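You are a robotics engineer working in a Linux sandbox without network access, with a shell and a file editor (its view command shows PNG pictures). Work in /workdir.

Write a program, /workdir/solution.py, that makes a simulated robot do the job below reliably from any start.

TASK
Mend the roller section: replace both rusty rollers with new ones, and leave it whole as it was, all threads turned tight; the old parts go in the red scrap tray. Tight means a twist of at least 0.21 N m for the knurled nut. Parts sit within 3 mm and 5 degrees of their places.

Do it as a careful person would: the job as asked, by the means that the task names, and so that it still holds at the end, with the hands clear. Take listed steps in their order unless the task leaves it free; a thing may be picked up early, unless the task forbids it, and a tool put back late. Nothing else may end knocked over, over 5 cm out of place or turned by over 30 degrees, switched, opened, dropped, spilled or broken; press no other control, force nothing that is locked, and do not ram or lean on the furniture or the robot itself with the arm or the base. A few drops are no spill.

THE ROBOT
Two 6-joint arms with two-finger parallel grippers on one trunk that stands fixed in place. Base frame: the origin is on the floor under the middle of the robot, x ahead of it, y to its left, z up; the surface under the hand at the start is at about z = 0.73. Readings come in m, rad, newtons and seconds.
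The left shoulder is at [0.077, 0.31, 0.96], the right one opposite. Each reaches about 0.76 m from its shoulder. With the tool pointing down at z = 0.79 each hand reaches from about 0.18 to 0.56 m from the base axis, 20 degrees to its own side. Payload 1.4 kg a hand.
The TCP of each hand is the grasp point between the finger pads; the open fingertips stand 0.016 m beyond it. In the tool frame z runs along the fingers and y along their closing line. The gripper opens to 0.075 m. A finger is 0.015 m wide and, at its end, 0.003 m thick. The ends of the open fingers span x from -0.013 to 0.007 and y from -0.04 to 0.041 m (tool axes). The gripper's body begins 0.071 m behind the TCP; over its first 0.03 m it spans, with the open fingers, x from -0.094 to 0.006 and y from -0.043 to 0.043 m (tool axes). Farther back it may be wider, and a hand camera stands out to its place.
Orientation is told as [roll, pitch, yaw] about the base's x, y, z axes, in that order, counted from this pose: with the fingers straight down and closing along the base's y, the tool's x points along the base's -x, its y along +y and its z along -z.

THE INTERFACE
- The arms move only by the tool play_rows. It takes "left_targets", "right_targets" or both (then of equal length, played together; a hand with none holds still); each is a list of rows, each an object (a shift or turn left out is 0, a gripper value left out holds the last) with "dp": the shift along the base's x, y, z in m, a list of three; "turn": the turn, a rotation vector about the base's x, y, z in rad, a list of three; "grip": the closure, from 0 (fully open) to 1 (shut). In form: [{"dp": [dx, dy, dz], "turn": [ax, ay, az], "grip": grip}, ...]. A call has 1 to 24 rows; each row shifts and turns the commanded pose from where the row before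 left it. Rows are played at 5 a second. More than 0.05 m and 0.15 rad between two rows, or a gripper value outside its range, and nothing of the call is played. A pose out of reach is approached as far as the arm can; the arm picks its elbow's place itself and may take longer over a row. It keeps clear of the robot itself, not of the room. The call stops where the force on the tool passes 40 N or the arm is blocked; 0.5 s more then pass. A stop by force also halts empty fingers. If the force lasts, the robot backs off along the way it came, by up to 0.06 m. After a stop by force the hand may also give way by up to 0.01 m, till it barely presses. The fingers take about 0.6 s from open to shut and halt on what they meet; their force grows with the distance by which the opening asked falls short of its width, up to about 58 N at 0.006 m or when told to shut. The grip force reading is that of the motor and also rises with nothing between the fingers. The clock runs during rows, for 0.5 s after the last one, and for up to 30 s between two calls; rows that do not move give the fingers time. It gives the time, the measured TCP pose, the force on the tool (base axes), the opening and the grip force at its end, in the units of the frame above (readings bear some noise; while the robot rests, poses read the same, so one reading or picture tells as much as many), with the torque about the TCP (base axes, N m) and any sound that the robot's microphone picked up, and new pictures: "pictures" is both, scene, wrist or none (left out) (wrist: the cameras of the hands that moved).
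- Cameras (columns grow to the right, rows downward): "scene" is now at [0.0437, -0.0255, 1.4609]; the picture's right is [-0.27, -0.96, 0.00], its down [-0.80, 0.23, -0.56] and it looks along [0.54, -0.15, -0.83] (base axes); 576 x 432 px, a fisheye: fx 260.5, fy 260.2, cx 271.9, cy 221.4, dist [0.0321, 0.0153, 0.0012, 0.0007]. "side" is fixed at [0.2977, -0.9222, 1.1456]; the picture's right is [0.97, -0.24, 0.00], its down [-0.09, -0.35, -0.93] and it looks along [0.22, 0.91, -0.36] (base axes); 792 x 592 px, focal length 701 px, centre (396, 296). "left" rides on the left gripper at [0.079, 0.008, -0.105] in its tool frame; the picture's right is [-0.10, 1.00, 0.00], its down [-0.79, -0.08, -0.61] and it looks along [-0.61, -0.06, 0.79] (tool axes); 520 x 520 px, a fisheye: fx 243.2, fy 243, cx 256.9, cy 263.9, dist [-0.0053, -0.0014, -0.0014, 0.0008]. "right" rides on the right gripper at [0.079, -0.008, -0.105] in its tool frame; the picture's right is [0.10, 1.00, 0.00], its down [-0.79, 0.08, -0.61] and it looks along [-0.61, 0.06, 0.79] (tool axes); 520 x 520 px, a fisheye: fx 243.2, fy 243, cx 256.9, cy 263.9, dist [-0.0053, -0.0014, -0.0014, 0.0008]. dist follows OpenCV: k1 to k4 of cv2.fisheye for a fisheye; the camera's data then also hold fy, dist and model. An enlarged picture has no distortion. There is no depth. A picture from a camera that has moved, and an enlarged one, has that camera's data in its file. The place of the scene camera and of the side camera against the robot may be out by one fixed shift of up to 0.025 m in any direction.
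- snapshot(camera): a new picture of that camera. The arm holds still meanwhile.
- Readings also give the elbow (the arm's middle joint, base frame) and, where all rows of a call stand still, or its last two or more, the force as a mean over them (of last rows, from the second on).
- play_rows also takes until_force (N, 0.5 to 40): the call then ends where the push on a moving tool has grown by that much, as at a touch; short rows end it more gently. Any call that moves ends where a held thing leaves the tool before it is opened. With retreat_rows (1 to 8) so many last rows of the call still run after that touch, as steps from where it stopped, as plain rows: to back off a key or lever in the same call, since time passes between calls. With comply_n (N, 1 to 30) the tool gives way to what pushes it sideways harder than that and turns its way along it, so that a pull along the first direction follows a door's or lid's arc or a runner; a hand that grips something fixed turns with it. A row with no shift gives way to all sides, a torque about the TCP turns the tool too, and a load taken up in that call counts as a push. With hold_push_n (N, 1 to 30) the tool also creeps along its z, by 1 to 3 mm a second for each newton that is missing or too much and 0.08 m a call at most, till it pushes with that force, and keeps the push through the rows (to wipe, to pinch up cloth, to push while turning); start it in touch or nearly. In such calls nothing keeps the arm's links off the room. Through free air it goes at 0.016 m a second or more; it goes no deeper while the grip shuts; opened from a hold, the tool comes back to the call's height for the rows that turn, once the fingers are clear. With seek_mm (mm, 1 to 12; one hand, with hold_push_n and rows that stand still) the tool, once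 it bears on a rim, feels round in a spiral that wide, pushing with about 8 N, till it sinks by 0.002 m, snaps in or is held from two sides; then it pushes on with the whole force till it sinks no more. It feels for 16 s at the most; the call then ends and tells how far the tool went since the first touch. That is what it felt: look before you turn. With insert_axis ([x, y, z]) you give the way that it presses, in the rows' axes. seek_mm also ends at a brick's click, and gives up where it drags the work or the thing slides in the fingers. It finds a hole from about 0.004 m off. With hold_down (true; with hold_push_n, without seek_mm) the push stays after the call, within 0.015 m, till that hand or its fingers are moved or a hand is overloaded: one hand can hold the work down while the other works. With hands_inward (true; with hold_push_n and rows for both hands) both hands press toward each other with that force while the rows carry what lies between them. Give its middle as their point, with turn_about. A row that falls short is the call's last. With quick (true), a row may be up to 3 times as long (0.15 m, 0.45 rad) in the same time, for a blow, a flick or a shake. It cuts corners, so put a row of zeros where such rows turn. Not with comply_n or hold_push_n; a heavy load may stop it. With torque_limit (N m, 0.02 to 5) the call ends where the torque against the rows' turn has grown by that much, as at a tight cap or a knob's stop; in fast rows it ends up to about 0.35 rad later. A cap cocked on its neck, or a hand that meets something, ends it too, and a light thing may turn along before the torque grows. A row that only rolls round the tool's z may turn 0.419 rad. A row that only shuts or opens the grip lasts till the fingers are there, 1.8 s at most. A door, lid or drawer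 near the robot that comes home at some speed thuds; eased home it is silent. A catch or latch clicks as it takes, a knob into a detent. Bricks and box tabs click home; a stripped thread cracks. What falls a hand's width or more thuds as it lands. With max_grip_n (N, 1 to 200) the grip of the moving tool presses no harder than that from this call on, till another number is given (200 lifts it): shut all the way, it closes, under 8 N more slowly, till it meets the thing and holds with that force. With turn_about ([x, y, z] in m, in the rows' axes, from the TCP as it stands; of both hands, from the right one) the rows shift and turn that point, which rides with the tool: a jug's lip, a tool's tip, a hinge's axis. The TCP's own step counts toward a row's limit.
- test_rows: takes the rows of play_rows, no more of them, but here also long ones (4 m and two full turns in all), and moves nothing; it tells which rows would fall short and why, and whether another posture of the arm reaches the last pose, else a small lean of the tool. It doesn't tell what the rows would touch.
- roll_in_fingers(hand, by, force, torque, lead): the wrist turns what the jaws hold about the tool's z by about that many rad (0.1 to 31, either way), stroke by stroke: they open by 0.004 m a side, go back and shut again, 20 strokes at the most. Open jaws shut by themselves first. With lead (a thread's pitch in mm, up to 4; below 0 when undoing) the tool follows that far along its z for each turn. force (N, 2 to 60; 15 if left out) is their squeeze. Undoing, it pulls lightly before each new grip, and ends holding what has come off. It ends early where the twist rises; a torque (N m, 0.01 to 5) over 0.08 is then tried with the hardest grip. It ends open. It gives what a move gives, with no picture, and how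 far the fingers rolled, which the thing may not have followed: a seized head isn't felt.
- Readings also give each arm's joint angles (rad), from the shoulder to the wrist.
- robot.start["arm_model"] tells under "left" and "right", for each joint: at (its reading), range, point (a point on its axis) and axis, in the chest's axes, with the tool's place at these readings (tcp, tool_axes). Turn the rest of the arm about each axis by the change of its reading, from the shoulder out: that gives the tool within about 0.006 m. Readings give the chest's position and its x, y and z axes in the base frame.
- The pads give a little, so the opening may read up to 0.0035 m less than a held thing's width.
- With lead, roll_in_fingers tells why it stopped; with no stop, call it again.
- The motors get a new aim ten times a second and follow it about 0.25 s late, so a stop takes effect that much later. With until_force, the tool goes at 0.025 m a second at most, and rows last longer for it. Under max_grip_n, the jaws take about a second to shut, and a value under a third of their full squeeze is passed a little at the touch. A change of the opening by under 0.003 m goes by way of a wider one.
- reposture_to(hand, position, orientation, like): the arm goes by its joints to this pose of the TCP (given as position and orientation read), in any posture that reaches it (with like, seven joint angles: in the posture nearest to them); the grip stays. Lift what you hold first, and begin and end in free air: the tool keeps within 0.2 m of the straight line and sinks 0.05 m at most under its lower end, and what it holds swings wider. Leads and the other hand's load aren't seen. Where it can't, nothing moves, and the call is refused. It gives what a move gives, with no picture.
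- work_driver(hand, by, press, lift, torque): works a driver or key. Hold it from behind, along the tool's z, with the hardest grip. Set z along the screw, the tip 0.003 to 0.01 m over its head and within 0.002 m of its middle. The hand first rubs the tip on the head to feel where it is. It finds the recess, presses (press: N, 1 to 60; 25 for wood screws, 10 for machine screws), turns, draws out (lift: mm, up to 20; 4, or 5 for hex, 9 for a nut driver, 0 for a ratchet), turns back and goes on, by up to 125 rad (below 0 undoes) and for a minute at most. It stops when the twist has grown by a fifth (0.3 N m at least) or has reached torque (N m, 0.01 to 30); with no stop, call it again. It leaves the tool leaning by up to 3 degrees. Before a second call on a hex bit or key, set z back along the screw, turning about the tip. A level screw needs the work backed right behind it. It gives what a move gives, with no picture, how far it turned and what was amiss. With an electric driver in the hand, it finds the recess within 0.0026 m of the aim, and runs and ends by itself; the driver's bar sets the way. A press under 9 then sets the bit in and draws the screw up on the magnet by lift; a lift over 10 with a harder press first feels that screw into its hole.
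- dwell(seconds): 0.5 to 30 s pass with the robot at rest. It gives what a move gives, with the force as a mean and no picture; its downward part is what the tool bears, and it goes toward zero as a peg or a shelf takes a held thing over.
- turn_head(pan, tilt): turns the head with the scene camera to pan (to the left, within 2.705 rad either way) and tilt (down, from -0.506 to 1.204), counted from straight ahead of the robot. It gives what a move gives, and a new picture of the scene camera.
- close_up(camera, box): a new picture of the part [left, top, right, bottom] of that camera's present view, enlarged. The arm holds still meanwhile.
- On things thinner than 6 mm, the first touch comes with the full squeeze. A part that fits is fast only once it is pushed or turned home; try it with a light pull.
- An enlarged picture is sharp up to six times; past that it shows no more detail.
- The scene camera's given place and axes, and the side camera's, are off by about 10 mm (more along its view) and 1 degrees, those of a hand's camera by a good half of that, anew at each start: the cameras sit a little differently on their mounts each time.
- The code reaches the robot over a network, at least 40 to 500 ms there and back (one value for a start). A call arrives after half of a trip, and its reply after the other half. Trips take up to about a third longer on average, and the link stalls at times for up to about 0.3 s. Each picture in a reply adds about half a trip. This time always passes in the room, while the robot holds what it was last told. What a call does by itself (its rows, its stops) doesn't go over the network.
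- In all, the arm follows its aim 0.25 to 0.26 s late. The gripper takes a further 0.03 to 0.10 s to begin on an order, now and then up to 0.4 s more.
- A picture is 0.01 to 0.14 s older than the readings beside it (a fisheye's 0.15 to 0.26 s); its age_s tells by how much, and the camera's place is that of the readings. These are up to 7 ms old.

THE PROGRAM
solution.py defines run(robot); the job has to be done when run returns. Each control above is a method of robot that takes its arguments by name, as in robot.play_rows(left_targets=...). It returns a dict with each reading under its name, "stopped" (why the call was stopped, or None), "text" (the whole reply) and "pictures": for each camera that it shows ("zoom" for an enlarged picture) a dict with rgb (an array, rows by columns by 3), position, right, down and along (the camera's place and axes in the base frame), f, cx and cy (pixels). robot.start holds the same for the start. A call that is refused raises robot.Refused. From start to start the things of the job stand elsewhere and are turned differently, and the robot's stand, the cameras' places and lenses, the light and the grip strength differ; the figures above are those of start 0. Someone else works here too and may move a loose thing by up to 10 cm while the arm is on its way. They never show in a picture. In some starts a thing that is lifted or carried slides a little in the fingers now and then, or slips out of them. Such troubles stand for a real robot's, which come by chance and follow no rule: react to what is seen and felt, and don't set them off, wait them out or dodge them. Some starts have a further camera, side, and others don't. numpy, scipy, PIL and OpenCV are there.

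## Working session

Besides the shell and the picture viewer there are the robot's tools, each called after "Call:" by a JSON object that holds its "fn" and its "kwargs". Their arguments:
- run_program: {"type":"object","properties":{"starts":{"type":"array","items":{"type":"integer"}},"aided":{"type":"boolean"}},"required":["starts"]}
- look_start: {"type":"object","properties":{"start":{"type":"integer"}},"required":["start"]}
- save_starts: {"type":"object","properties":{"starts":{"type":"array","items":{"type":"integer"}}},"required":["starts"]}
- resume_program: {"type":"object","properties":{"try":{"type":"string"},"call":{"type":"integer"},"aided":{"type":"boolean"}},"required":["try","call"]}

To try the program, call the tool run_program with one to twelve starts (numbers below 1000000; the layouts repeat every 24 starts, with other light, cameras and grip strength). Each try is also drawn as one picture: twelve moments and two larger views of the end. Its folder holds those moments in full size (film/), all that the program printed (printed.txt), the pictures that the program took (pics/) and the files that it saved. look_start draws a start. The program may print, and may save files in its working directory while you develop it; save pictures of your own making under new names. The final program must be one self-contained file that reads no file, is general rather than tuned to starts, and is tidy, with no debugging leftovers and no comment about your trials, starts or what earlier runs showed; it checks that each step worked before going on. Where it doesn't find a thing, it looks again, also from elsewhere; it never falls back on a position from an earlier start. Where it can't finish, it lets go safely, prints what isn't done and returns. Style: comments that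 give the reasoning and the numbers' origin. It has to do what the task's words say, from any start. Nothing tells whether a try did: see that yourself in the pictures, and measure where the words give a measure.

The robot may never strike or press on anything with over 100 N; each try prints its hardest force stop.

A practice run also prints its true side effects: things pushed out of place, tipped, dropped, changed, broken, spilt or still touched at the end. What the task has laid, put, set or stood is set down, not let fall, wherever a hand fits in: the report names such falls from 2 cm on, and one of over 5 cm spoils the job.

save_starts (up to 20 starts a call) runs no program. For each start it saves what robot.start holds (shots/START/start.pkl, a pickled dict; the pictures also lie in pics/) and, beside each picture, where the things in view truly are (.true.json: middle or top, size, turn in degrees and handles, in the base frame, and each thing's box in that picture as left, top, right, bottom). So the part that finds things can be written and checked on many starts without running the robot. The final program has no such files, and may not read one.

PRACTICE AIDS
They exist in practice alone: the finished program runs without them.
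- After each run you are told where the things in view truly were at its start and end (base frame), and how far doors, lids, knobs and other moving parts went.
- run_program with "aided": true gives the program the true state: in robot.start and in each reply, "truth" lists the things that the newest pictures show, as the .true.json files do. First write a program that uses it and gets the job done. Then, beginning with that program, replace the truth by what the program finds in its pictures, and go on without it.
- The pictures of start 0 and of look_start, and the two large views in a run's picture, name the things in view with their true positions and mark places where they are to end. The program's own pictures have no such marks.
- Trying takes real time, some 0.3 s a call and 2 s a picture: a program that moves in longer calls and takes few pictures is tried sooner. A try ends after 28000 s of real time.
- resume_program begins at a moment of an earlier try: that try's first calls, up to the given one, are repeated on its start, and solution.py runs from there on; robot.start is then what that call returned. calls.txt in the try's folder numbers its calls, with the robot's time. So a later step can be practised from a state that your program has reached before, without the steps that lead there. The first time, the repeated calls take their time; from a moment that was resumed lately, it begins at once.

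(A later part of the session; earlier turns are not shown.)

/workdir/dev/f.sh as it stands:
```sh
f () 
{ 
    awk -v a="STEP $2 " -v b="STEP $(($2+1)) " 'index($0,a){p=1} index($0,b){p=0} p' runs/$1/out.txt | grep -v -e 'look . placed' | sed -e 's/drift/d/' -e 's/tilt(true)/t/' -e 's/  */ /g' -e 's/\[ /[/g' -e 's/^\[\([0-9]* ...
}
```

```bash
cd /workdir; for s in 243 252; do . dev/f.sh; W=135 f 032_start$s 14; done; ls runs/032_start243
```

```text
263 STEP 14 seat new roller cpu 105
263 plan new roller[l off-47 p0 t0]
268 locate new roller 68/75/13/6 [-104.5 419.8 20. 34.4 1.8] moved [4.2 3.1 0. 1.3 -2. 0.1] err [4.5 3.8 0. ] yaw 0.4 t 0.0
268 reach False 
268 plan new roller[l off18 p15 t-0]
270 look l unplaced 0.00 [0. 0. 0. 0. 0. 0.]
270 locate new roller 74 [-102.6 419.9 18.2 34.6 1.8] moved [1.9 0.1 -1.8 0. -0.1 0.2] err [6.4 3.9 -1.8] yaw 0.6 t 0.0
271 reach True [-1.2 0.2 -0.4 0. 0.1 0. ]
275 look l unplaced 0.00 [0. 0. 0. 0. 0. 0.]
275 grasp new roller 67/63 w 39.6 [-101.9 420.4 64.4 34.4 1.9] slid [-0. 0.9 -1. -0.1 0.3 0.1] err [5.1 3.4 -0.6] yaw 0.4 t 0.0
278 grasp new roller 62/56 w 39.6 [1.7 105.7 91.2 0.4 1. ] slid [-0.6 -0.5 -0.2 -0.1 -0.2 -0.3] err [0.7 -0.3 -1.8] yaw 0.4 t 11.0
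280 dab 25 aim [0.3 0. -0. ] d [0. 0. 0.] at [1.2 0.6 -0.1] h 17.9 tilt 0.2 F [-1.3, -0.4, -1.7]
282 dab 11 aim [0.8 -0. -0. ] d [0. 0. 0.] at [3.3 0.7 0. ] h 6.3 tilt 0.4 F [-1.6, 1.3, -2.6]
285 lower True [2.3 104.8 43.6 0.2 0.3] F [-2.7, 1.7, 2.1]
288 locate new roller 49/36/4/4/4/14/13/63/53/33/6/9/48/67/63/44/9/36/40/17/61/57/37/43/13/22 [5.2 102.6 38.5 1.2 2.8] moved [3. -2.3 -
288 plan new roller[l off-4 p15 t-12]
290 locate new roller 84 [1.3 105.3 43.6 -0.1 0.5] moved [-3.9 2.8 5.1 0.1 2.4 -1.3] err [-0.7 0.3 -0.4] yaw -0.1 t 12.0
290 reach False 
286 STEP 14 seat new roller cpu 106
286 plan new roller[l off-3 p-0 t-0]
289 locate new roller 84 [-64.5 385.9 27.2 10. -0. ] moved [0.7 2. -0.8 0.1 -0.7 -0.4] err [1.5 2.9 -0.8] yaw -0.0 t 0.0
290 reach True [-0.9 -0.3 0.4 -0.1 0.2 0.1]
294 grasp new roller 80/78 w 39.5 [-65.8 385.9 71.6 10.1 -0.1] slid [1. -0. -1.6 -0. 0. -0.1] err [0.2 2.9 1.6] yaw 0.1 t 0.0
297 grasp new roller 76/78 w 39.5 [-0.4 104. 86.2 0. 0.6] slid [0.1 -0. 2.7 0. -0.3 0. ] err [0.6 0. 2.2] yaw 0.0 t 10.0
299 dab 25 aim [0.3 0. -0. ] d [0. 0. 0.] at [1.7 -0.4 -0.1] h 18.9 tilt 0.3 F [-0.2, -0.4, -1.2]
301 dab 11 aim [1.1 -0. -0. ] d [0. 0. 0.] at [1.2 0.3 -0.1] h 3.8 tilt -0.2 F [0.2, 0.9, -1.1]
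304 lower True [2.1 105.3 43.3 -0.1 0.1] F [1.0, -0.9, 4.5]
307 locate new roller 74 [2.2 105.4 45.1 -0.9 -1.9] moved [0.2 0.1 1.8 -0. 2. -0.8] err [0.2 0.4 1.1] yaw -0.9 t 10.0
calls.pkl
calls.txt
check.pkl
film
film.png
mat.pkl
out.txt
pics
printed.txt
solution.py
states.pkl
```

```bash
cd /workdir; wc -l src/*.py; cat src/p50_plan.py
```

```text
     7 src/p00_head.py
   237 src/p10_geom.py
    98 src/p15_parts.py
    54 src/p17_grip.py
   184 src/p20_fit.py
   249 src/p25_find.py
    57 src/p30_kin.py
   316 src/p40_arm.py
   213 src/p50_plan.py
   100 src/p55_nut.py
   264 src/p58_bench.py
   483 src/p60_job.py
  2262 total


# The empty hand comes and goes along its own axis over this length, from where its camera sees the thing well.
BACK = pose((0, 0, -0.05))


def raised(T, height):
    return pose(height * Z) @ T


def squared(T, across):
    """The pose T, turned the least that lays its y axis along a line."""
    turn = np.cross(T[:3, 1], across) * np.sign(T[:3, 1] @ across)
    return moved(T, np.r_[0, 0, 0, turn / np.sinc(np.arcsin(min(np.linalg.norm(turn), 1)) / np.pi)])


def reach_cost(arm, *ways):
    """How near the joints come to their ends in any of these like arrays of tool poses; infinite if too near."""
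    room = np.min([arm.chain.room(arm.cal.postures(way.reshape(-1, 4, 4))) for way in ways], 0)
    # The margin leaves room for the dead bands and for a change of the calibration.
    return np.where(room.min(1) > 0.05, 3 * np.exp(-room / 0.15).sum(1), np.inf).reshape(ways[0].shape[:-2])


def crowding(widths, obstacles, *ways):
    """How near the hand comes to the obstacles, at any of some openings, in any of these like arrays of tool poses.
    The gripper's body and the camera need more room than the fingers, since an error in angle moves them more."""
    balls = np.unique(np.vstack([hand_balls(width) for width in widths]), axis=0)
    cost = 0
    for some, need in ((balls[balls[:, 2] > -0.07], 0.003), (balls[balls[:, 2] <= -0.07], 0.008)):
        gap = np.min([clearance(way.reshape(-1, 4, 4), some, obstacles) for way in ways], 0)
        cost += np.where(gap > 0.001, (need / np.maximum(gap, 0.001)) ** 2, np.inf)
    return cost.reshape(ways[0].shape[:-2])


def strain(arm, poses, grip, obstacles, cost=0.0, batch=900):
    """Adds to `cost` how awkward each tool pose is, with the ways into it and out of it. In each row of poses the
    most promising are tried against the obstacles, a batch at a time, only until one of them is clear. Poses
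    like one in which the hand has failed before cost more, so that a new try goes another way."""
    for T in arm.shunned:
        cost = cost + 2.5 * np.exp(-(((poses - T) * (2, 2, 2, 50)) ** 2).sum((-2, -1)))
    slant = np.arccos(np.clip(-poses[..., 2, 2], -1, 1))
    cost = cost + slant ** 2 + reach_cost(arm, poses, raised(poses, grip.lift), poses @ BACK)
    rank = np.argsort(np.argsort(cost, -1), -1) // batch
    total = np.full(cost.shape, np.inf)
    for turn in range(8):
        tried = np.isfinite(cost) & (rank == turn) & np.isinf(total.min(-1, keepdims=True))
        some = poses[tried]
        total[tried] = cost[tried] + crowding(grip.widths, obstacles, some, raised(some, grip.lift), some @ BACK)
    return total


def best_holds(arm, grip, here, costs, there, obstacles):
    """For each pose `there`, the cost of the best hold that serves it and one of the poses `here`, which have
    their own `costs`, and the tool's pose at the latter."""
    here, costs = variants(grip, here, costs)
    poses = here @ grip.holds[:, None]
    travel = 0.1 * np.abs(arm.cal.postures(poses.reshape(-1, 4, 4)) - arm.q).sum(1).reshape(poses.shape[:2])
    cost = strain(arm, poses, grip, obstacles, grip.costs[:, None] + costs + travel, 14)
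    poses, cost = poses[np.arange(len(poses)), cost.argmin(1)], cost.min(1)
    kept = np.argsort(cost)[:max(8, 100000 // (len(there) * len(grip.alike)))]
    far = (there[:, None, None] @ grip.alike[:, None] @ grip.holds[kept]).reshape(len(there), -1, 4, 4)
    cost = np.add.outer(grip.alike_costs, cost[kept]).ravel()
    total = strain(arm, far, grip, obstacles, cost, max(4, 1500 // len(there)))
    return total.min(1), poses[kept[total.argmin(1) % len(kept)]]


def variants(grip, poses, costs):
    """All the poses that come to the same as these, with their costs."""
    return (poses[:, None] @ grip.alike).reshape(-1, 4, 4), np.add.outer(costs, grip.alike_costs).ravel()


def misfit(part):
    """How far a part is from its home, as a share of the 3 mm and 5 degrees allowed."""
    if part.kind is BAR:
        # A picture is less sure of a bar's place than its pins are: it is home if both ends are down around them.
        off = apply(part.T, (-PIN_V * X, PIN_V * X)) - apply(part.home, (-PIN_V * X, PIN_V * X))
        return np.abs(off @ part.home[:3, :3] / (0.006, 0.003, 0.005)).max()
    axis = 2 if part.kind is NUT else 0
    angle = np.arcsin(min(1, np.linalg.norm(np.cross(part.T[:3, axis], part.home[:3, axis]))))
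    return max(np.linalg.norm(part.T[:3, 3] - part.home[:3, 3]) / 0.003, np.degrees(angle) / 5)


def apart(T, thing):
    """How far a thing's middle or its ends are from where the pose T would put them, either way round."""
    skew = np.linalg.norm(np.cross(T[:3, 0], thing.T[:3, 0])) * (thing.kind is not NUT)
    return np.linalg.norm(T[:3, 3] - thing.T[:3, 3]) + skew * thing.high[0]


def spots(thing, mat, obstacles, step, turn):
    """Poses in which a thing can lie on the free mat, `step` m and `turn` degrees apart, with a cost for each."""
    grip = thing.kind.grip
    every = max(1, round(step / mat.cell))
    places = mat.points[::every, ::every][mat.space[::every, ::every] > 0.02] + thing.kind.rest * Z
    turns = np.radians(np.arange(-90, 90, turn)) if grip.span > 0.05 else [0.0]
    poses = np.concatenate([np.tile(turned(Z * (heading(thing.T[:3, 0]) + a)), (len(places), 1, 1)) for a in turns])
    poses[:, :3, 3] = np.tile(places, (len(turns), 1))
    centres = poses[:, None, :3, 3] + poses[:, None, :3, 0] * grip.balls[:, :1]
    room = (mat.room(centres) - grip.balls[:, 3]).min(1)
    poses, room = poses[room > 0.01], room[room > 0.01]
    room = np.minimum(room, clearance(poses, grip.balls, [b for b in obstacles if b is not ROOM], 0.06))
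    poses, room = poses[room > 0.01], room[room > 0.01]
    return poses, (0.025 / room) ** 2


def tray_places(arms, tray, obstacles, first):
    """Poses for a roller on the tray's floor. For the `first`, the cost is that of the best place it leaves."""
    grip = ROLLER_GRIP
    poses = np.array([tray.T @ pose((x, y, 0.0235), rot(Z * yaw)) for x in (-0.013, 0, 0.013)
                      for y in np.linspace(-0.04, 0.04, 7) for yaw in (-0.15, 0, 0.15)])
    poses = poses[clearance(raised(poses, 0.004), grip.balls, obstacles) > 0.003]
    costs = 0.01 / clearance(raised(poses, 0.015), grip.balls, obstacles)
    if first:
        tools = (poses[:, None, None] @ grip.alike[:, None] @ grip.holds).reshape(len(poses), -1, 4, 4)
        cost = np.min([strain(arm, tools, grip, obstacles, np.tile(grip.costs, len(grip.alike)), 25) for arm in arms], 0)
        place, _ = able = np.nonzero(np.isfinite(cost))
        for i, T in enumerate(poses):
            there = [Thing(OLD_ROLLER, T)]
            apart = (clearance(poses, grip.balls, there) > 0.008)[place]
            left = cost[able][apart] + crowding([grip.opening + 0.004], there, tools[able][apart])
            costs[i] += min(left.min(initial=np.inf), 30)
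    return poses, costs - costs.min(initial=np.inf)


def raking(arms, thing, place, mat, obstacles, touches):
    """The best way for shut fingertips to sweep a thing at some place sideways into the open: its cost, the arm, and
    the tool's first and last pose. Each of the `touches` is a distance behind the thing's crest, a lean (degrees)
    and a cost."""
    grip, starts, ends, costs = thing.kind.grip, [], [], []
    for yaw in heading(place[:3, 0]) + np.array([0, np.pi]):
        T = pose(place[:3, 3], rot(Z * yaw))
        room = clearance((T @ pose(0.03 * Y))[None], grip.balls, [b for b in obstacles if b is not ROOM], 0.06)[0]
        # A roller rolls on for a little after the sweep, and must stay on the mat too.
        room *= mat.holds(apply(T, [(side * grip.span, 0.03 + 1.25 * grip.size, 0) for side in (-0.7, 0.7)])).all()
        for (back, lean, cost), pitch, turn in itertools.product(touches, (0, 25, 45), (0, 180)):
            crest = pose((0, -back, thing.high[2])) @ turned(-X * np.radians(lean))
            starts.append(T @ crest @ hold(pitch, 0, 0, turn))
            ends.append(pose(T[:3, 1] * (0.045 + back)) @ starts[-1])
            costs.append((0.06 / room if room > 0.004 else np.inf) + cost + pitch / 45)
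    ways = np.array(starts), np.array(ends), np.array(starts) @ BACK
    costs = costs + crowding([0.0], obstacles, *ways) + [reach_cost(arm, *ways) for arm in arms]
    i, j = np.unravel_index(costs.argmin(), costs.shape)
    return costs[i, j], arms[i], starts[j], ends[j]


def turning(arm, centre, obstacles):
    """The best way for this arm to turn a nut on its stud: a merit, the hold, and the run of headings (rad)."""
    headings = heading(centre - arm.chain.base) + np.radians(np.arange(-150, 151, 5))
    nuts = np.array([pose(centre, rot(Z * a)) for a in headings])
    best = -np.inf, None, None
    for grasp, cost in zip(NUT_GRIP.holds, NUT_GRIP.costs):
        ways = nuts @ grasp, raised(nuts @ grasp, 0.024)
        awkward = reach_cost(arm, *ways) + crowding(NUT_GRIP.widths, obstacles, *ways)
        for first, last in np.flatnonzero(np.diff(np.r_[0, awkward < 3.5, 0])).reshape(-1, 2):
            merit = min(last - first - 1, 36) / 8 - cost - 2 * np.median(awkward[first:last])
            if last - first > 8 and merit > best[0]:
                best = merit, grasp, (headings[first], headings[last - 1])
    return best


def vantage(arm, point, swing, obstacles):
    """A tool pose from which the hand's camera looks at a point, turned by `swing` against the line from the
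    shoulder; the nearest that is easy to reach."""
    toward = heading(point - arm.chain.base)
    poses, costs = [], []
    for back in np.arange(0, 0.5, 0.04):
        for height in (0.15, 0.19, 0.23):
            for lean in (0.0, 0.35):
                for share in (1.0, 0.5):
                    place = point * (1, 1, 0) - back * rot(Z * toward) @ X + (TABLE_Z + height) * Z
                    poses.append(pose(place, tool_axes(toward + share * swing, lean)))
                    # The camera looks 37 degrees ahead of the fingers; the best view lies just beyond them.
                    seen = unit(apply(inv(poses[-1] @ arm.cal.mount), point))
                    costs.append(6 * back + 8 * height + 2 * (1 - share) + 3 * np.sum((seen[:2] - (0, -0.1)) ** 2))
    poses = np.array(poses)
    cost = costs + reach_cost(arm, poses) + 30 * crowding([FULL_OPENING], obstacles, poses)
    return poses[cost.argmin()] if np.isfinite(cost.min()) else None


def lifted(arm, q, rise):
    """A posture with the tool higher up; an outstretched arm can only rise if it also draws back."""
    T = arm.cal.tool(q)
    out = (T[:3, 3] - arm.chain.base) * (1, 1, 0)
    T[:3, 3] += rise * Z - unit(out) * np.clip(np.linalg.norm(out) - 0.38, 0, rise)
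    return np.clip(arm.cal.postures(T[None])[0], *(arm.chain.limits + [[0.06], [-0.06]]))


def route(arm, goal, width, obstacles):
    """Postures, one for each row, that take the arm and its load to a posture: straight by its joints if that
    keeps clear of the obstacles, else over them."""
    balls = hand_balls(width)
    if arm.held:
        load = arm.held.kind.grip.balls
        balls = np.vstack([balls, np.column_stack([apply(arm.grasp, load[:, :3]), load[:, 3]])])

    # Someone may have put a loose thing anywhere on the table, so ways stay above the tallest of them.
    obstacles = obstacles and [*obstacles, Body(ROOM.solids[:1], pose(0.03 * Z))]
    best = -np.inf, None
    for rise in (0, 0.025, 0.05, 0.08, 0.12, 0.17):
        corners = [arm.q, lifted(arm, arm.q, rise), lifted(arm, goal, rise), goal] if rise else [arm.q, goal]
        postures = []
        for a, b in zip(corners, corners[1:]):
            # These steps keep the tool under about 0.2 m and 0.6 rad a second.
            count = 1 + int(np.max(np.abs(b - a) / (0.07, 0.07, 0.09, 0.11, 0.11, 0.12)))
            postures += [a + (b - a) * (i + 1) / count for i in range(count)]
        poses = np.array([arm.tool] + [arm.cal.tool(q) for q in postures])
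        gaps = clearance(poses, balls, obstacles)
        ends = [0.7 * gaps[i] + 0.3 * np.linalg.norm(poses[:, :3, 3] - poses[i, :3, 3], axis=1) for i in (0, -1)]
        spare = np.min((gaps - np.minimum(np.minimum(*ends), 0.022))[1:-1], initial=1)
        if spare > best[0]:
            best = spare, postures
        if spare >= 0:
            break
    return best[1]
```

```bash
cd /workdir; cat src/p60_job.py
```

```text
def feel_in(arm, goal):
    """Takes the held part past the ledges over its seat by touch, since the pictures may mislead by more than its
    play. It dabs where the seat most likely is; each dab that is stopped rules out the places around it. Returns
    the goal as corrected."""
    thing, level = arm.held, rot(Z * heading(goal[:3, 0]))
    if thing.kind is BAR:
        # It is the lower end of the hole that has to meet the stud, also if the bar is rolled.
        goal = pose(BAR_HEIGHT / 2 * (goal[:3, 2] - Z)) @ goal
    # Where the seat may truly be: along the part, which is the way that the camera looks, across it, and turned.
    seats = np.random.default_rng(0).standard_t(5, (1500, 3)) * (0.002, 0.0009, 0.005)
    belief, drift, guided = np.ones(len(seats)), np.zeros(3), np.zeros(3, bool)

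    def at(offset, height):
        return moved(goal, np.r_[level @ (*offset[:2], height), 0, 0, offset[2]])

    def landing(reach):
        arm.rest()
        off = between(goal, thing.T)
        return np.r_[off[:3] @ level[:, :2], off[5]], off[2] + reach * abs(thing.T[2, 0])

    for ledge, reach, play, push in thing.kind.grip.ledges:
        nearness = np.exp(-0.5 * (((seats[:400, None] - seats) / np.minimum(play, (0.002, 0.002, 0.006))) ** 2).sum(2))
        top, margin = ledge, 0.005 if push else 0.003
        for count in range(10 if guided.any() else 24):
            aim = seats[(nearness @ belief).argmax()]
            over, under = (at(aim - drift, ledge + height) @ inv(arm.grasp) for height in (0.002, -0.007))
            arm.follow(arm.run_up(arm.cal.angles(over)) + arm.line(over, under, 0.015), 1, free=False)
            landed, height = landing(reach)
            if push and height > top - margin:
                # An outstretched arm is so soft that the dab itself presses with hardly a newton.
                arm.follow([arm.cal.angles(under)], 3, free=False, push=push)
                height = landing(reach)[1]
            fits = np.exp(-np.linalg.norm((seats - landed) / play, axis=1) ** 4)
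            if height < top - margin:
                belief *= fits + 0.01
                break
            # A dab that is stopped also tells the ledge's height better than a picture, and where the arm drifts.
            belief *= 1 - 0.9 * fits
            top = np.clip(height, top, ledge + 0.003)
            drift += ~guided * (landed - aim) / min(count + 1.4, 3)
        else:
            raise Setback(f"the {thing.kind.name} did not find its seat")
        # From here on this ledge guides the part, in the directions in which it leaves little play.
        guided = np.array(play) < 0.005
        seats[:, guided] = np.average(seats, 0, belief)[guided]
    return at(np.average(seats, 0, belief) - drift, 0)


def binds(thing, T):
    """Whether the tool at T twists a bar against its stud and pins, which let it roll by 6 degrees at most."""
    return thing.kind is BAR and np.linalg.norm(thing.T[:2, 3] - thing.home[:2, 3]) < 0.008 and abs(T[2, 1]) > 0.11


def work_loose(arm):
    """Draws a bar off its stud although it binds. The pull (N) grows only while the bar stays, and the aim keeps
    just ahead of it, since the soft arm leaps when it comes free."""
    start, risen, pull = arm.tool, 0.0, 0.0
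    while risen < STUD_TOP - RAIL_TOP and pull < 13:
        arm.glide(raised(start, risen + 0.008), 0.03, free=False, push=-pull)
        before, risen = risen, max(risen, arm.tool[2, 3] - start[2, 3])
        pull += 2 * (risen < before + 0.003)


STAGES = FIND, UNSCREW, OPEN, SCRAP, FIT, CLOSE, TIGHTEN, CLEAR = (
    "finding the parts", "taking the nuts off", "taking the bars off", "putting the rusty rollers in the tray",
    "fitting the new rollers", "putting the bars back", "screwing the nuts tight", "clearing the hands")


class Job(Bench):
    """The moves of the repair. Each step starts from what is known, so that it can be begun again at any point."""

    def attempt(self, step, *args):
        """Does a step, with new tries after setbacks."""
        for arm in self.arms:
            arm.aim, arm.shunned = None, []
        for self.setbacks in range(12):
            try:
                if self.setbacks:
                    self.recover()
                return step(*args)
            except (Setback, self.robot.Refused, np.linalg.LinAlgError) as setback:
                reason = str(setback)
        raise GiveUp(reason)

    def recover(self):
        """Brings the working hand into free air, with its load if it still has it."""
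        for arm in self.out:
            aim, arm.aim = arm.aim, None
            if aim is not None:
                arm.shunned.append(aim)
            arm.rest()
            start = arm.tool[:3, 3]
            at_work = aim is not None and np.linalg.norm(start - aim[:3, 3]) < 0.045
            if arm.held and arm.width < arm.held.kind.grip.size / 2:
                self.write_off(arm)
            if arm.held and at_work:
                above = raised(aim, arm.held.kind.grip.lift)
                with contextlib.suppress(Setback):
                    arm.glide(above, 0.03, free=False)
                arm.rest()
                if arm.tool[2, 3] < min(start[2] + 0.01, above[2, 3] - 0.025):
                    # What keeps the load from rising also bears it.
                    self.write_off(arm)
            arm.squeeze = FULL_SQUEEZE
            if arm.held:
                arm.set_width(0.0)
            elif arm.reply[arm.name + "_gripper_force"] > 5:
                arm.set_width(min(arm.width + 0.018, FULL_OPENING))
            if at_work and not arm.held:
                arm.glide(aim @ BACK, 0.04, free=False)
            if arm.tool[2, 3] < TABLE_Z + 0.12:
                above = lifted(arm, arm.q, 0.05)
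                arm.follow(route(arm, above, arm.width, []) + arm.run_up(above))

    def write_off(self, arm):
        arm.held.lost = True
        arm.carry(None)

    def holder(self, thing):
        return next((arm for arm in self.arms if arm.held is thing), None)

    def reach(self, arm, thing, T):
        """Puts the open fingers around a thing at the tool pose T, which follows the thing if that is a little off.
        False if something has been moved by more, so that the way has to be planned anew."""
        grip, before, arm.aim = thing.kind.grip, thing.T, T
        self.go(arm, T @ BACK, grip.opening)
        view = self.look(arm)
        changed = self.changes(view, T[:3, 3], thing)
        if not thing.seated or thing.kind is NUT:
            self.locate(view, thing)
        if changed or miss(before, thing.T, grip.span) > 0.006:
            return False
        T = thing.T @ inv(before) @ T
        if binds(thing, T):
            # The twist grows with the hold's depth, so the fingertips stop just above the bar's middle.
            lowest = apply(T, [(x, 0, FINGER[0, 0]) for x in FINGER[0, 1:3]])[:, 2].min()
            T = T @ pose(Z * (thing.T[2, 3] + 0.001 - lowest) / T[2, 2])
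        arm.settle(T @ BACK, 0.004, 0.03)
        arm.glide(T, 0.04)
        if miss(arm.tool, T, 0.03) < 0.013:
            arm.settle(T, 0.002, 0.03)
        if miss(arm.tool, T, 0.03) > 0.005:
            raise Setback(f"the fingers did not get around the {thing.kind.name}")
        return True

    def seize(self, arm, thing):
        """Grips a thing and lifts it clear; one that sticks is let be."""
        grip, start, was, binding = thing.kind.grip, arm.tool, (thing.T, thing.seated), binds(thing, arm.tool)
        arm.press(36 if binding else FULL_SQUEEZE)
        if not grip.fits(arm.width - 0.003 * binding):
            raise Setback(f"the fingers did not close on the {thing.kind.name}")
        arm.carry(thing)
        thing.seated, above = False, raised(arm.tool, grip.lift)
        if binding:
            work_loose(arm)
        arm.glide(above, 0.03, free=False)
        arm.rest()
        if thing.T[2, 3] - was[0][2, 3] < 0.35 * grip.lift:
            arm.glide(start, 0.03, free=False)
            self.let_go(arm)
            thing.T, thing.seated = was
            raise Setback(f"the {thing.kind.name} sticks")
        if binding:
            arm.press(FULL_SQUEEZE)
        shape = thing.solids
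        if thing.kind is BAR:
            # A bar is 2 mm higher than wide, and the pads give by less than 1 mm on it.
            thing.solids = BAR_ON_SIDE if arm.width > grip.size + 0.0007 else BAR.solids
        self.check_grasp(arm)
        if thing.solids is BAR_ON_SIDE is not shape:
            raise Setback("the bar lies on its side")

    def in_section(self, thing, T):
        return clearance(T[None], thing.kind.grip.balls, [self.frame])[0] < 0.004

    def on_mat(self, thing):
        return thing.T[2, 3] < TABLE_Z + thing.kind.rest + 0.008

    def lower(self, arm, goals, costs):
        """Sets the held thing down at the best of some poses. False if none is in reach, and None if something
        there has been moved. A place where it doesn't go down is kept free from then on."""
        thing, grip = arm.held, arm.held.kind.grip
        # Fingertips that only just touch the table do no harm, so the poses are tried 3 mm higher.
        cost = strain(arm, raised(goals, 0.003) @ inv(arm.grasp), grip, self.bodies(thing), costs)
        if not np.isfinite(cost.min()):
            return False
        goal = goals[cost.argmin()]
        above, arm.aim = raised(goal, grip.lift), goal @ inv(arm.grasp)
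        self.go(arm, above @ inv(arm.grasp))
        if self.changes(self.check_grasp(arm), goal[:3, 3], thing):
            return None
        if self.in_section(thing, goal):
            goal = feel_in(arm, goal)
        else:
            arm.settle(above @ inv(arm.grasp), 0.003, grip.span)
        arm.glide(raised(goal, -0.002) @ inv(arm.grasp), 0.025, free=False, rest=1)
        arm.glide(raised(goal, -0.002) @ inv(arm.grasp), 0.025, free=False, push=3.0)
        arm.rest()
        off = thing.T[:3, 3] - goal[:3, 3]
        if off[2] > 0.004 and thing.kind is BAR and self.in_section(thing, goal) and np.hypot(*off[:2]) < 0.006:
            self.jiggle(arm, raised(goal, 0.007) @ inv(arm.grasp))
        elif off[2] > 0.005:
            self.reserved[object()] = thing.at(goal)
            raise Setback(f"the {thing.kind.name} did not go down into its place")
        return True

    def jiggle(self, arm, T):
        """Loosens the fingers from a bar that is on its stud but has caught on the pins, and nudges it to and fro
        around the tool pose T. So it stands upright and slides over them by its own weight."""
        bar, middle = arm.held, arm.cal.angles(T)
        arm.cal.load = 0.0
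        arm.set_width(BAR_GRIP.size + 0.006)
        # A nudge is 8 mm, or less where that would take a big swing of an outstretched arm.
        nudge = arm.cal.angles(T @ pose(0.001 * Y)) - middle
        nudge *= min(8, 0.1 / np.abs(nudge).max())
        for side in (0, 1, -1, 1, -1, 0):
            arm.follow(list(np.linspace(arm.posture, middle + side * nudge, 4)[1:]), 1, free=False)
        bar.T = bar.home
        arm.carry(bar)

    def let_go(self, arm):
        thing, arm.squeeze = arm.held, FULL_SQUEEZE
        arm.carry(None)
        thing.T = squared(thing.T, unit(np.cross(Z, thing.T[:3, 0])))
        arm.set_width(thing.kind.grip.opening)
        arm.glide(arm.tool @ BACK, 0.06)

    def places(self, thing, step=0.015, turn=15):
        """Free places on the mat for a thing; near ones are the cheaper."""
        kept_free = [body for owner, body in self.reserved.items() if owner is not thing]
        poses, costs = spots(thing, self.mat, self.bodies(thing) + kept_free, step, turn)
        costs += 5 * np.linalg.norm(poses[:, :3, 3] - thing.T[:3, 3], axis=1)
        costs += 20 * np.maximum(0, np.min([np.linalg.norm(poses[:, :2, 3] - arm.chain.base[:2], axis=1)
                                            for arm in self.arms], 0) - 0.45)
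        costs += 0.5 * (1 - poses[:, :3, 0] @ thing.T[:3, 0])
        kept = np.argsort(costs)[:300]
        return poses[kept], costs[kept]

    def rake(self, thing, touches, push):
        """Draws a thing sideways over the mat with shut fingertips, which press on it with this push (N)."""
        cost, arm, start, end = raking(self.arms, thing, thing.T, self.mat, self.bodies(thing), touches)
        if np.isfinite(cost):
            self.go(arm, start @ BACK, 0.0)
            self.look(arm)
            arm.settle(start @ BACK, 0.003, 0.03)
            arm.glide(start, 0.04)
            thing.lost = True
            for T in (start, end):
                arm.glide(T, 0.025, free=False, push=push)
            arm.glide(raised(arm.tool, 0.05), 0.05, free=False)

    def plan(self, thing, goals, costs):
        """The arm and the tool pose to take a thing with, and where that arm is to put it: at the goals if one arm
        can do it all, else at a stop from which either can take it on."""
        grip, obstacles = thing.kind.grip, self.bodies(thing)
        thing.T = raised(thing.T, max(0, rest_height(thing.kind, thing.T, self.beneath(thing)) - thing.T[2, 3]))
        options = []
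        for arm in self.arms:
            cost, tools = best_holds(arm, grip, thing.T[None], [0], goals, obstacles)
            cost += costs + (arm not in self.out)
            options.append((cost.min(), arm, tools[cost.argmin()], goals, costs))
        # A way that strains the arm badly is worse than a second pick, which counts as 6.
        if min(option[0] for option in options) > 12:
            stops, onward = self.places(thing, 0.04, 30)
            empty = self.empty_seats(thing) if grip is ROLLER_GRIP else []
            stops, onward = np.array([*stops, *empty]), np.r_[onward, np.zeros(len(empty))]
            onward += 6 + np.min([best_holds(arm, grip, goals, costs, stops, obstacles)[0] for arm in self.arms], 0)
            for arm in self.arms:
                cost, tools = best_holds(arm, grip, thing.T[None], [0], stops, obstacles)
                options.append(((cost + onward).min(), arm, tools[(cost + onward).argmin()], stops, onward))
        best = min(options, key=lambda option: option[0])
        if not np.isfinite(best[0]):
            if self.on_mat(thing) and clearance(thing.T[None], grip.balls, self.bodies(thing, ROOM))[0] < 0.03:
                # It lies too close to something. The farther behind it the fingertips get, the better they hook it.
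                self.rake(thing, [(share * grip.size, lean, lean / 30 - 4 * share)
                                  for share in (0, 0.25, 0.5, 0.75) for lean in (0, 15, 30)], 8.0)
            raise Setback(f"no way was found to move the {thing.kind.name}")
        return best[1:]

    def move(self, thing, choose_goals, done):
        """Takes a thing toward the poses that `choose_goals` gives with their costs, until it is seen to be `done`."""
        grip, stuck = thing.kind.grip, self.setbacks % 3 == 0 < self.setbacks and self.holder(thing)
        for _ in range(10):
            self.search(thing)
            arm = self.holder(thing)
            if arm is None and done(thing):
                return
            stops, costs = goals, _ = choose_goals(thing)
            if arm is None:
                arm, T, stops, costs = self.plan(thing, goals, costs)
                if not self.reach(arm, thing, T):
                    continue
                self.seize(arm, thing)
            # After three setbacks, a thing still in the hand is put on the mat, to be taken with another hold.
            down = (arm is not stuck) and self.lower(arm, *variants(grip, stops, costs))
            stuck = None
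            if down is False:
                down = self.lower(arm, *variants(grip, *self.places(thing, 0.03, 30)))
            if down is False:
                raise Setback(f"the {thing.kind.name} can't be set down as it is held")
            if down:
                self.let_go(arm)
                self.locate(self.look(arm), thing)
        raise Setback(f"the {thing.kind.name} did not get to its place")

    def reserve(self, bars):
        """Keeps places free for both bars, lest the first one or a nut is parked where it leaves no room."""
        options = []
        for bar in bars:
            poses, costs = self.places(bar)
            others = self.bodies(bar, *self.all_of(NUT))
            costs += np.min([best_holds(arm, BAR_GRIP, bar.T[None], [0], poses, others)[0] for arm in self.arms], 0)
            options.append((poses, np.minimum(costs, 99)))
        (firsts, first_costs), (seconds, second_costs) = options
        gaps = np.array([clearance(seconds, BAR_GRIP.balls, [bars[0].at(T)], 0.06) for T in firsts])
        total = first_costs[:, None] + second_costs + np.where(gaps > 0.02, (0.025 / gaps.clip(0.02)) ** 2, 99)
        i, j = np.unravel_index(total.argmin(), total.shape)
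        self.reserved = {bars[0]: bars[0].at(firsts[i]), bars[1]: bars[1].at(seconds[j])}

    def park(self, thing):
        """Lays a part on the mat, clear of the section."""
        self.move(thing, self.places, lambda thing: self.on_mat(thing) and not self.in_section(thing, thing.T))
        self.reserved.pop(thing, None)

    def scrap(self, roller):
        tray, olds = self.all_of(TRAY)[0], self.all_of(OLD_ROLLER)

        def inside(thing):
            """Both ends of the axle are within the walls and under their rim."""
            return np.all(np.abs(apply(inv(tray.T) @ thing.T, (-0.1 * X, 0.1 * X))) < (0.121, 0.076, 0.04))

        def goals(thing):
            poses, costs = tray_places(self.arms, tray, self.bodies(thing), not any(map(inside, olds)))
            if not len(poses):
                raise Setback("there is no room in the tray")
            return poses, costs

        if self.holder(roller) is None:
            self.search(tray)
            self.locate(self.look_at(tray.T[:3, 3], self.varied((0.0, 0.6, -0.6))[0]), tray)
        self.move(roller, goals, inside)

    def stand_up(self, bar):
        """Lays a bar that is on its side where there is room, and tips it over. Fingertips that draw it by the middle
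        of its top only make it slide, so they try places near the front edge until it has moved on by about its
        width. The next grip tells whether it really went over."""
        touches = [(-ahead, 15, 0) for ahead in (0.0055, 0.004, 0.007, 0.005)]

        def goals(thing):
            poses, costs = (each[:80] for each in self.places(thing, 0.03, 30))
            sweeps = [raking(self.arms, thing, T, self.mat, self.bodies(thing), touches[:1])[0] for T in poses]
            return poses, costs + np.minimum(sweeps, 30)

        self.move(bar, goals, self.on_mat)
        bar.solids, before = BAR.solids, bar.T
        for touch in touches:
            self.rake(bar, [touch], 11.0)
            self.search(bar)
            if abs(apply(inv(before), bar.T[:3, 3])[1]) > 0.012:
                break

    def seat(self, part):
        """Puts a part in its place in the section and makes sure that it sits there."""
        if part.solids is BAR_ON_SIDE:
            self.stand_up(part)
        self.move(part, lambda thing: (thing.home[None], np.zeros(1)), lambda thing: misfit(thing) < 1)
        part.seated = True
        if part.kind is BAR:
            part.T = part.home

    def wrench(self, nut):
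        options = [(*turning(arm, nut.home[:3, 3], self.bodies(nut)), arm) for arm in self.arms]
        merit, grasp, window, arm = max(options, key=lambda option: option[0] + (option[3] in self.out))
        if grasp is None:
            raise GiveUp("a nut is out of reach")
        return Wrench(arm, nut, grasp, window)

    def wrench_on(self, nut):
        """A hand around a nut that is on its stud."""
        wrench = self.wrench(nut)
        if not self.reach(wrench.arm, nut, wrench.nut_at(wrench.middle, wrench.turns) @ wrench.grasp):
            raise Setback("the nut is not as it was")
        wrench.gauge()
        return wrench

    def take_off(self, nut):
        self.search(nut)
        if nut.seated:
            wrench = self.wrench_on(nut)
            wrench.undo()
            self.check_grasp(wrench.arm)
        self.park(nut)

    def put_on(self, nut):
        """Brings a nut to its stud and starts it on the thread."""
        wrench = self.wrench(nut)
        arm = wrench.arm
        if self.holder(nut) is None:
            cost = strain(arm, nut.T @ NUT_GRIP.alike @ wrench.grasp, NUT_GRIP, self.bodies(nut))
            nut.T = nut.T @ NUT_GRIP.alike[cost.argmin()]
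            if not self.reach(arm, nut, nut.T @ wrench.grasp):
                raise Setback("the nut has been moved")
            self.seize(arm, nut)
        starts = np.array([wrench.nut_at(a, THREAD_TURNS) for a in np.linspace(wrench.middle, wrench.last, 4)])
        if not self.lower(arm, starts, 0.1 * np.arange(4)):
            raise Setback("the nut can't be brought over its stud")
        self.check_grasp(arm)
        off = nut.T[:3, 3] - starts[0, :3, 3]
        if off[2] > 0.003 or abs(off @ arm.tool[:3, 1]) > 0.003:
            raise Setback("the nut did not slip over its stud")
        arm.carry(None)
        # The stud now holds the nut, so where that is felt to be is surer than any picture.
        nut.seated, wrench.turns, wrench.centre[:2] = True, THREAD_TURNS, nut.T[:2, 3]
        return wrench

    def screw_on(self, nut):
        self.search(nut)
        wrench = self.wrench_on(nut) if nut.seated else self.put_on(nut)
        wrench.do_up()
        wrench.swing(wrench.middle)
        wrench.arm.glide(wrench.arm.tool @ BACK, 0.06)
        self.locate(self.look(wrench.arm), nut)
        if misfit(nut) > 0.8:
            self.wrench_on(nut).undo()
            raise Setback("the nut jammed above its seat")

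    def put_down(self, arm):
        """Lowers the hand until its load stands on something, and lets go."""
        while arm.held:
            before = arm.tool
            with contextlib.suppress(Setback):
                arm.glide(raised(before, -0.012), 0.025, free=False)
            if before[2, 3] - arm.tool[2, 3] < 0.004:
                self.let_go(arm)

    def abandon(self):
        """Sets down what a hand still holds, on the mat or else right under it, and takes the hands away."""
        steps = [step for arm in self.arms if arm.held for step in ((self.park, arm.held), (self.put_down, arm))]
        for step in steps + [(self.stow, arm) for arm in self.arms]:
            with contextlib.suppress(GiveUp):
                self.attempt(*step)

    def steps(self):
        """The repair as (stage, step, arguments); the parts are known after the first step."""
        yield FIND, self.survey
        for arm in sorted(self.arms, key=lambda arm: -np.linalg.norm(self.frame.T[:3, 3] - arm.chain.base)):
            yield FIND, self.calibrate, arm
        for thing in self.spares + self.all_of(TRAY):
            yield FIND, self.search, thing
        nuts, bars, olds = (self.all_of(kind) for kind in (NUT, BAR, OLD_ROLLER))
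        yield FIND, self.reserve, bars
        for nut in nuts:
            yield UNSCREW, self.take_off, nut
        for bar in bars:
            yield OPEN, self.park, bar
        for old in olds:
            yield SCRAP, self.scrap, old
        if self.spares[0].home is None:
            # The seats are in the order of v, so the spares' ways don't cross.
            self.spares.sort(key=lambda spare: apply(inv(self.frame.T), spare.T[:3, 3])[1])
        for spare, old in zip(self.spares, olds):
            spare.home = old.home
            yield FIT, self.seat, spare
        for bar in bars[::-1]:
            yield CLOSE, self.seat, bar
        for nut in nuts[::-1]:
            yield TIGHTEN, self.screw_on, nut
        for arm in self.arms:
            yield CLEAR, self.stow, arm


def run(robot):
    job = Job(robot)
    for stage, *step in job.steps():
        try:
            job.attempt(*step)
        except GiveUp as reason:
            job.abandon()
            print(f"Stopped: {reason}. Not done: {', '.join(STAGES[STAGES.index(stage):])}.")
            return
    print("Both rusty rollers are replaced and in the scrap tray, and both nuts are tight.")
```

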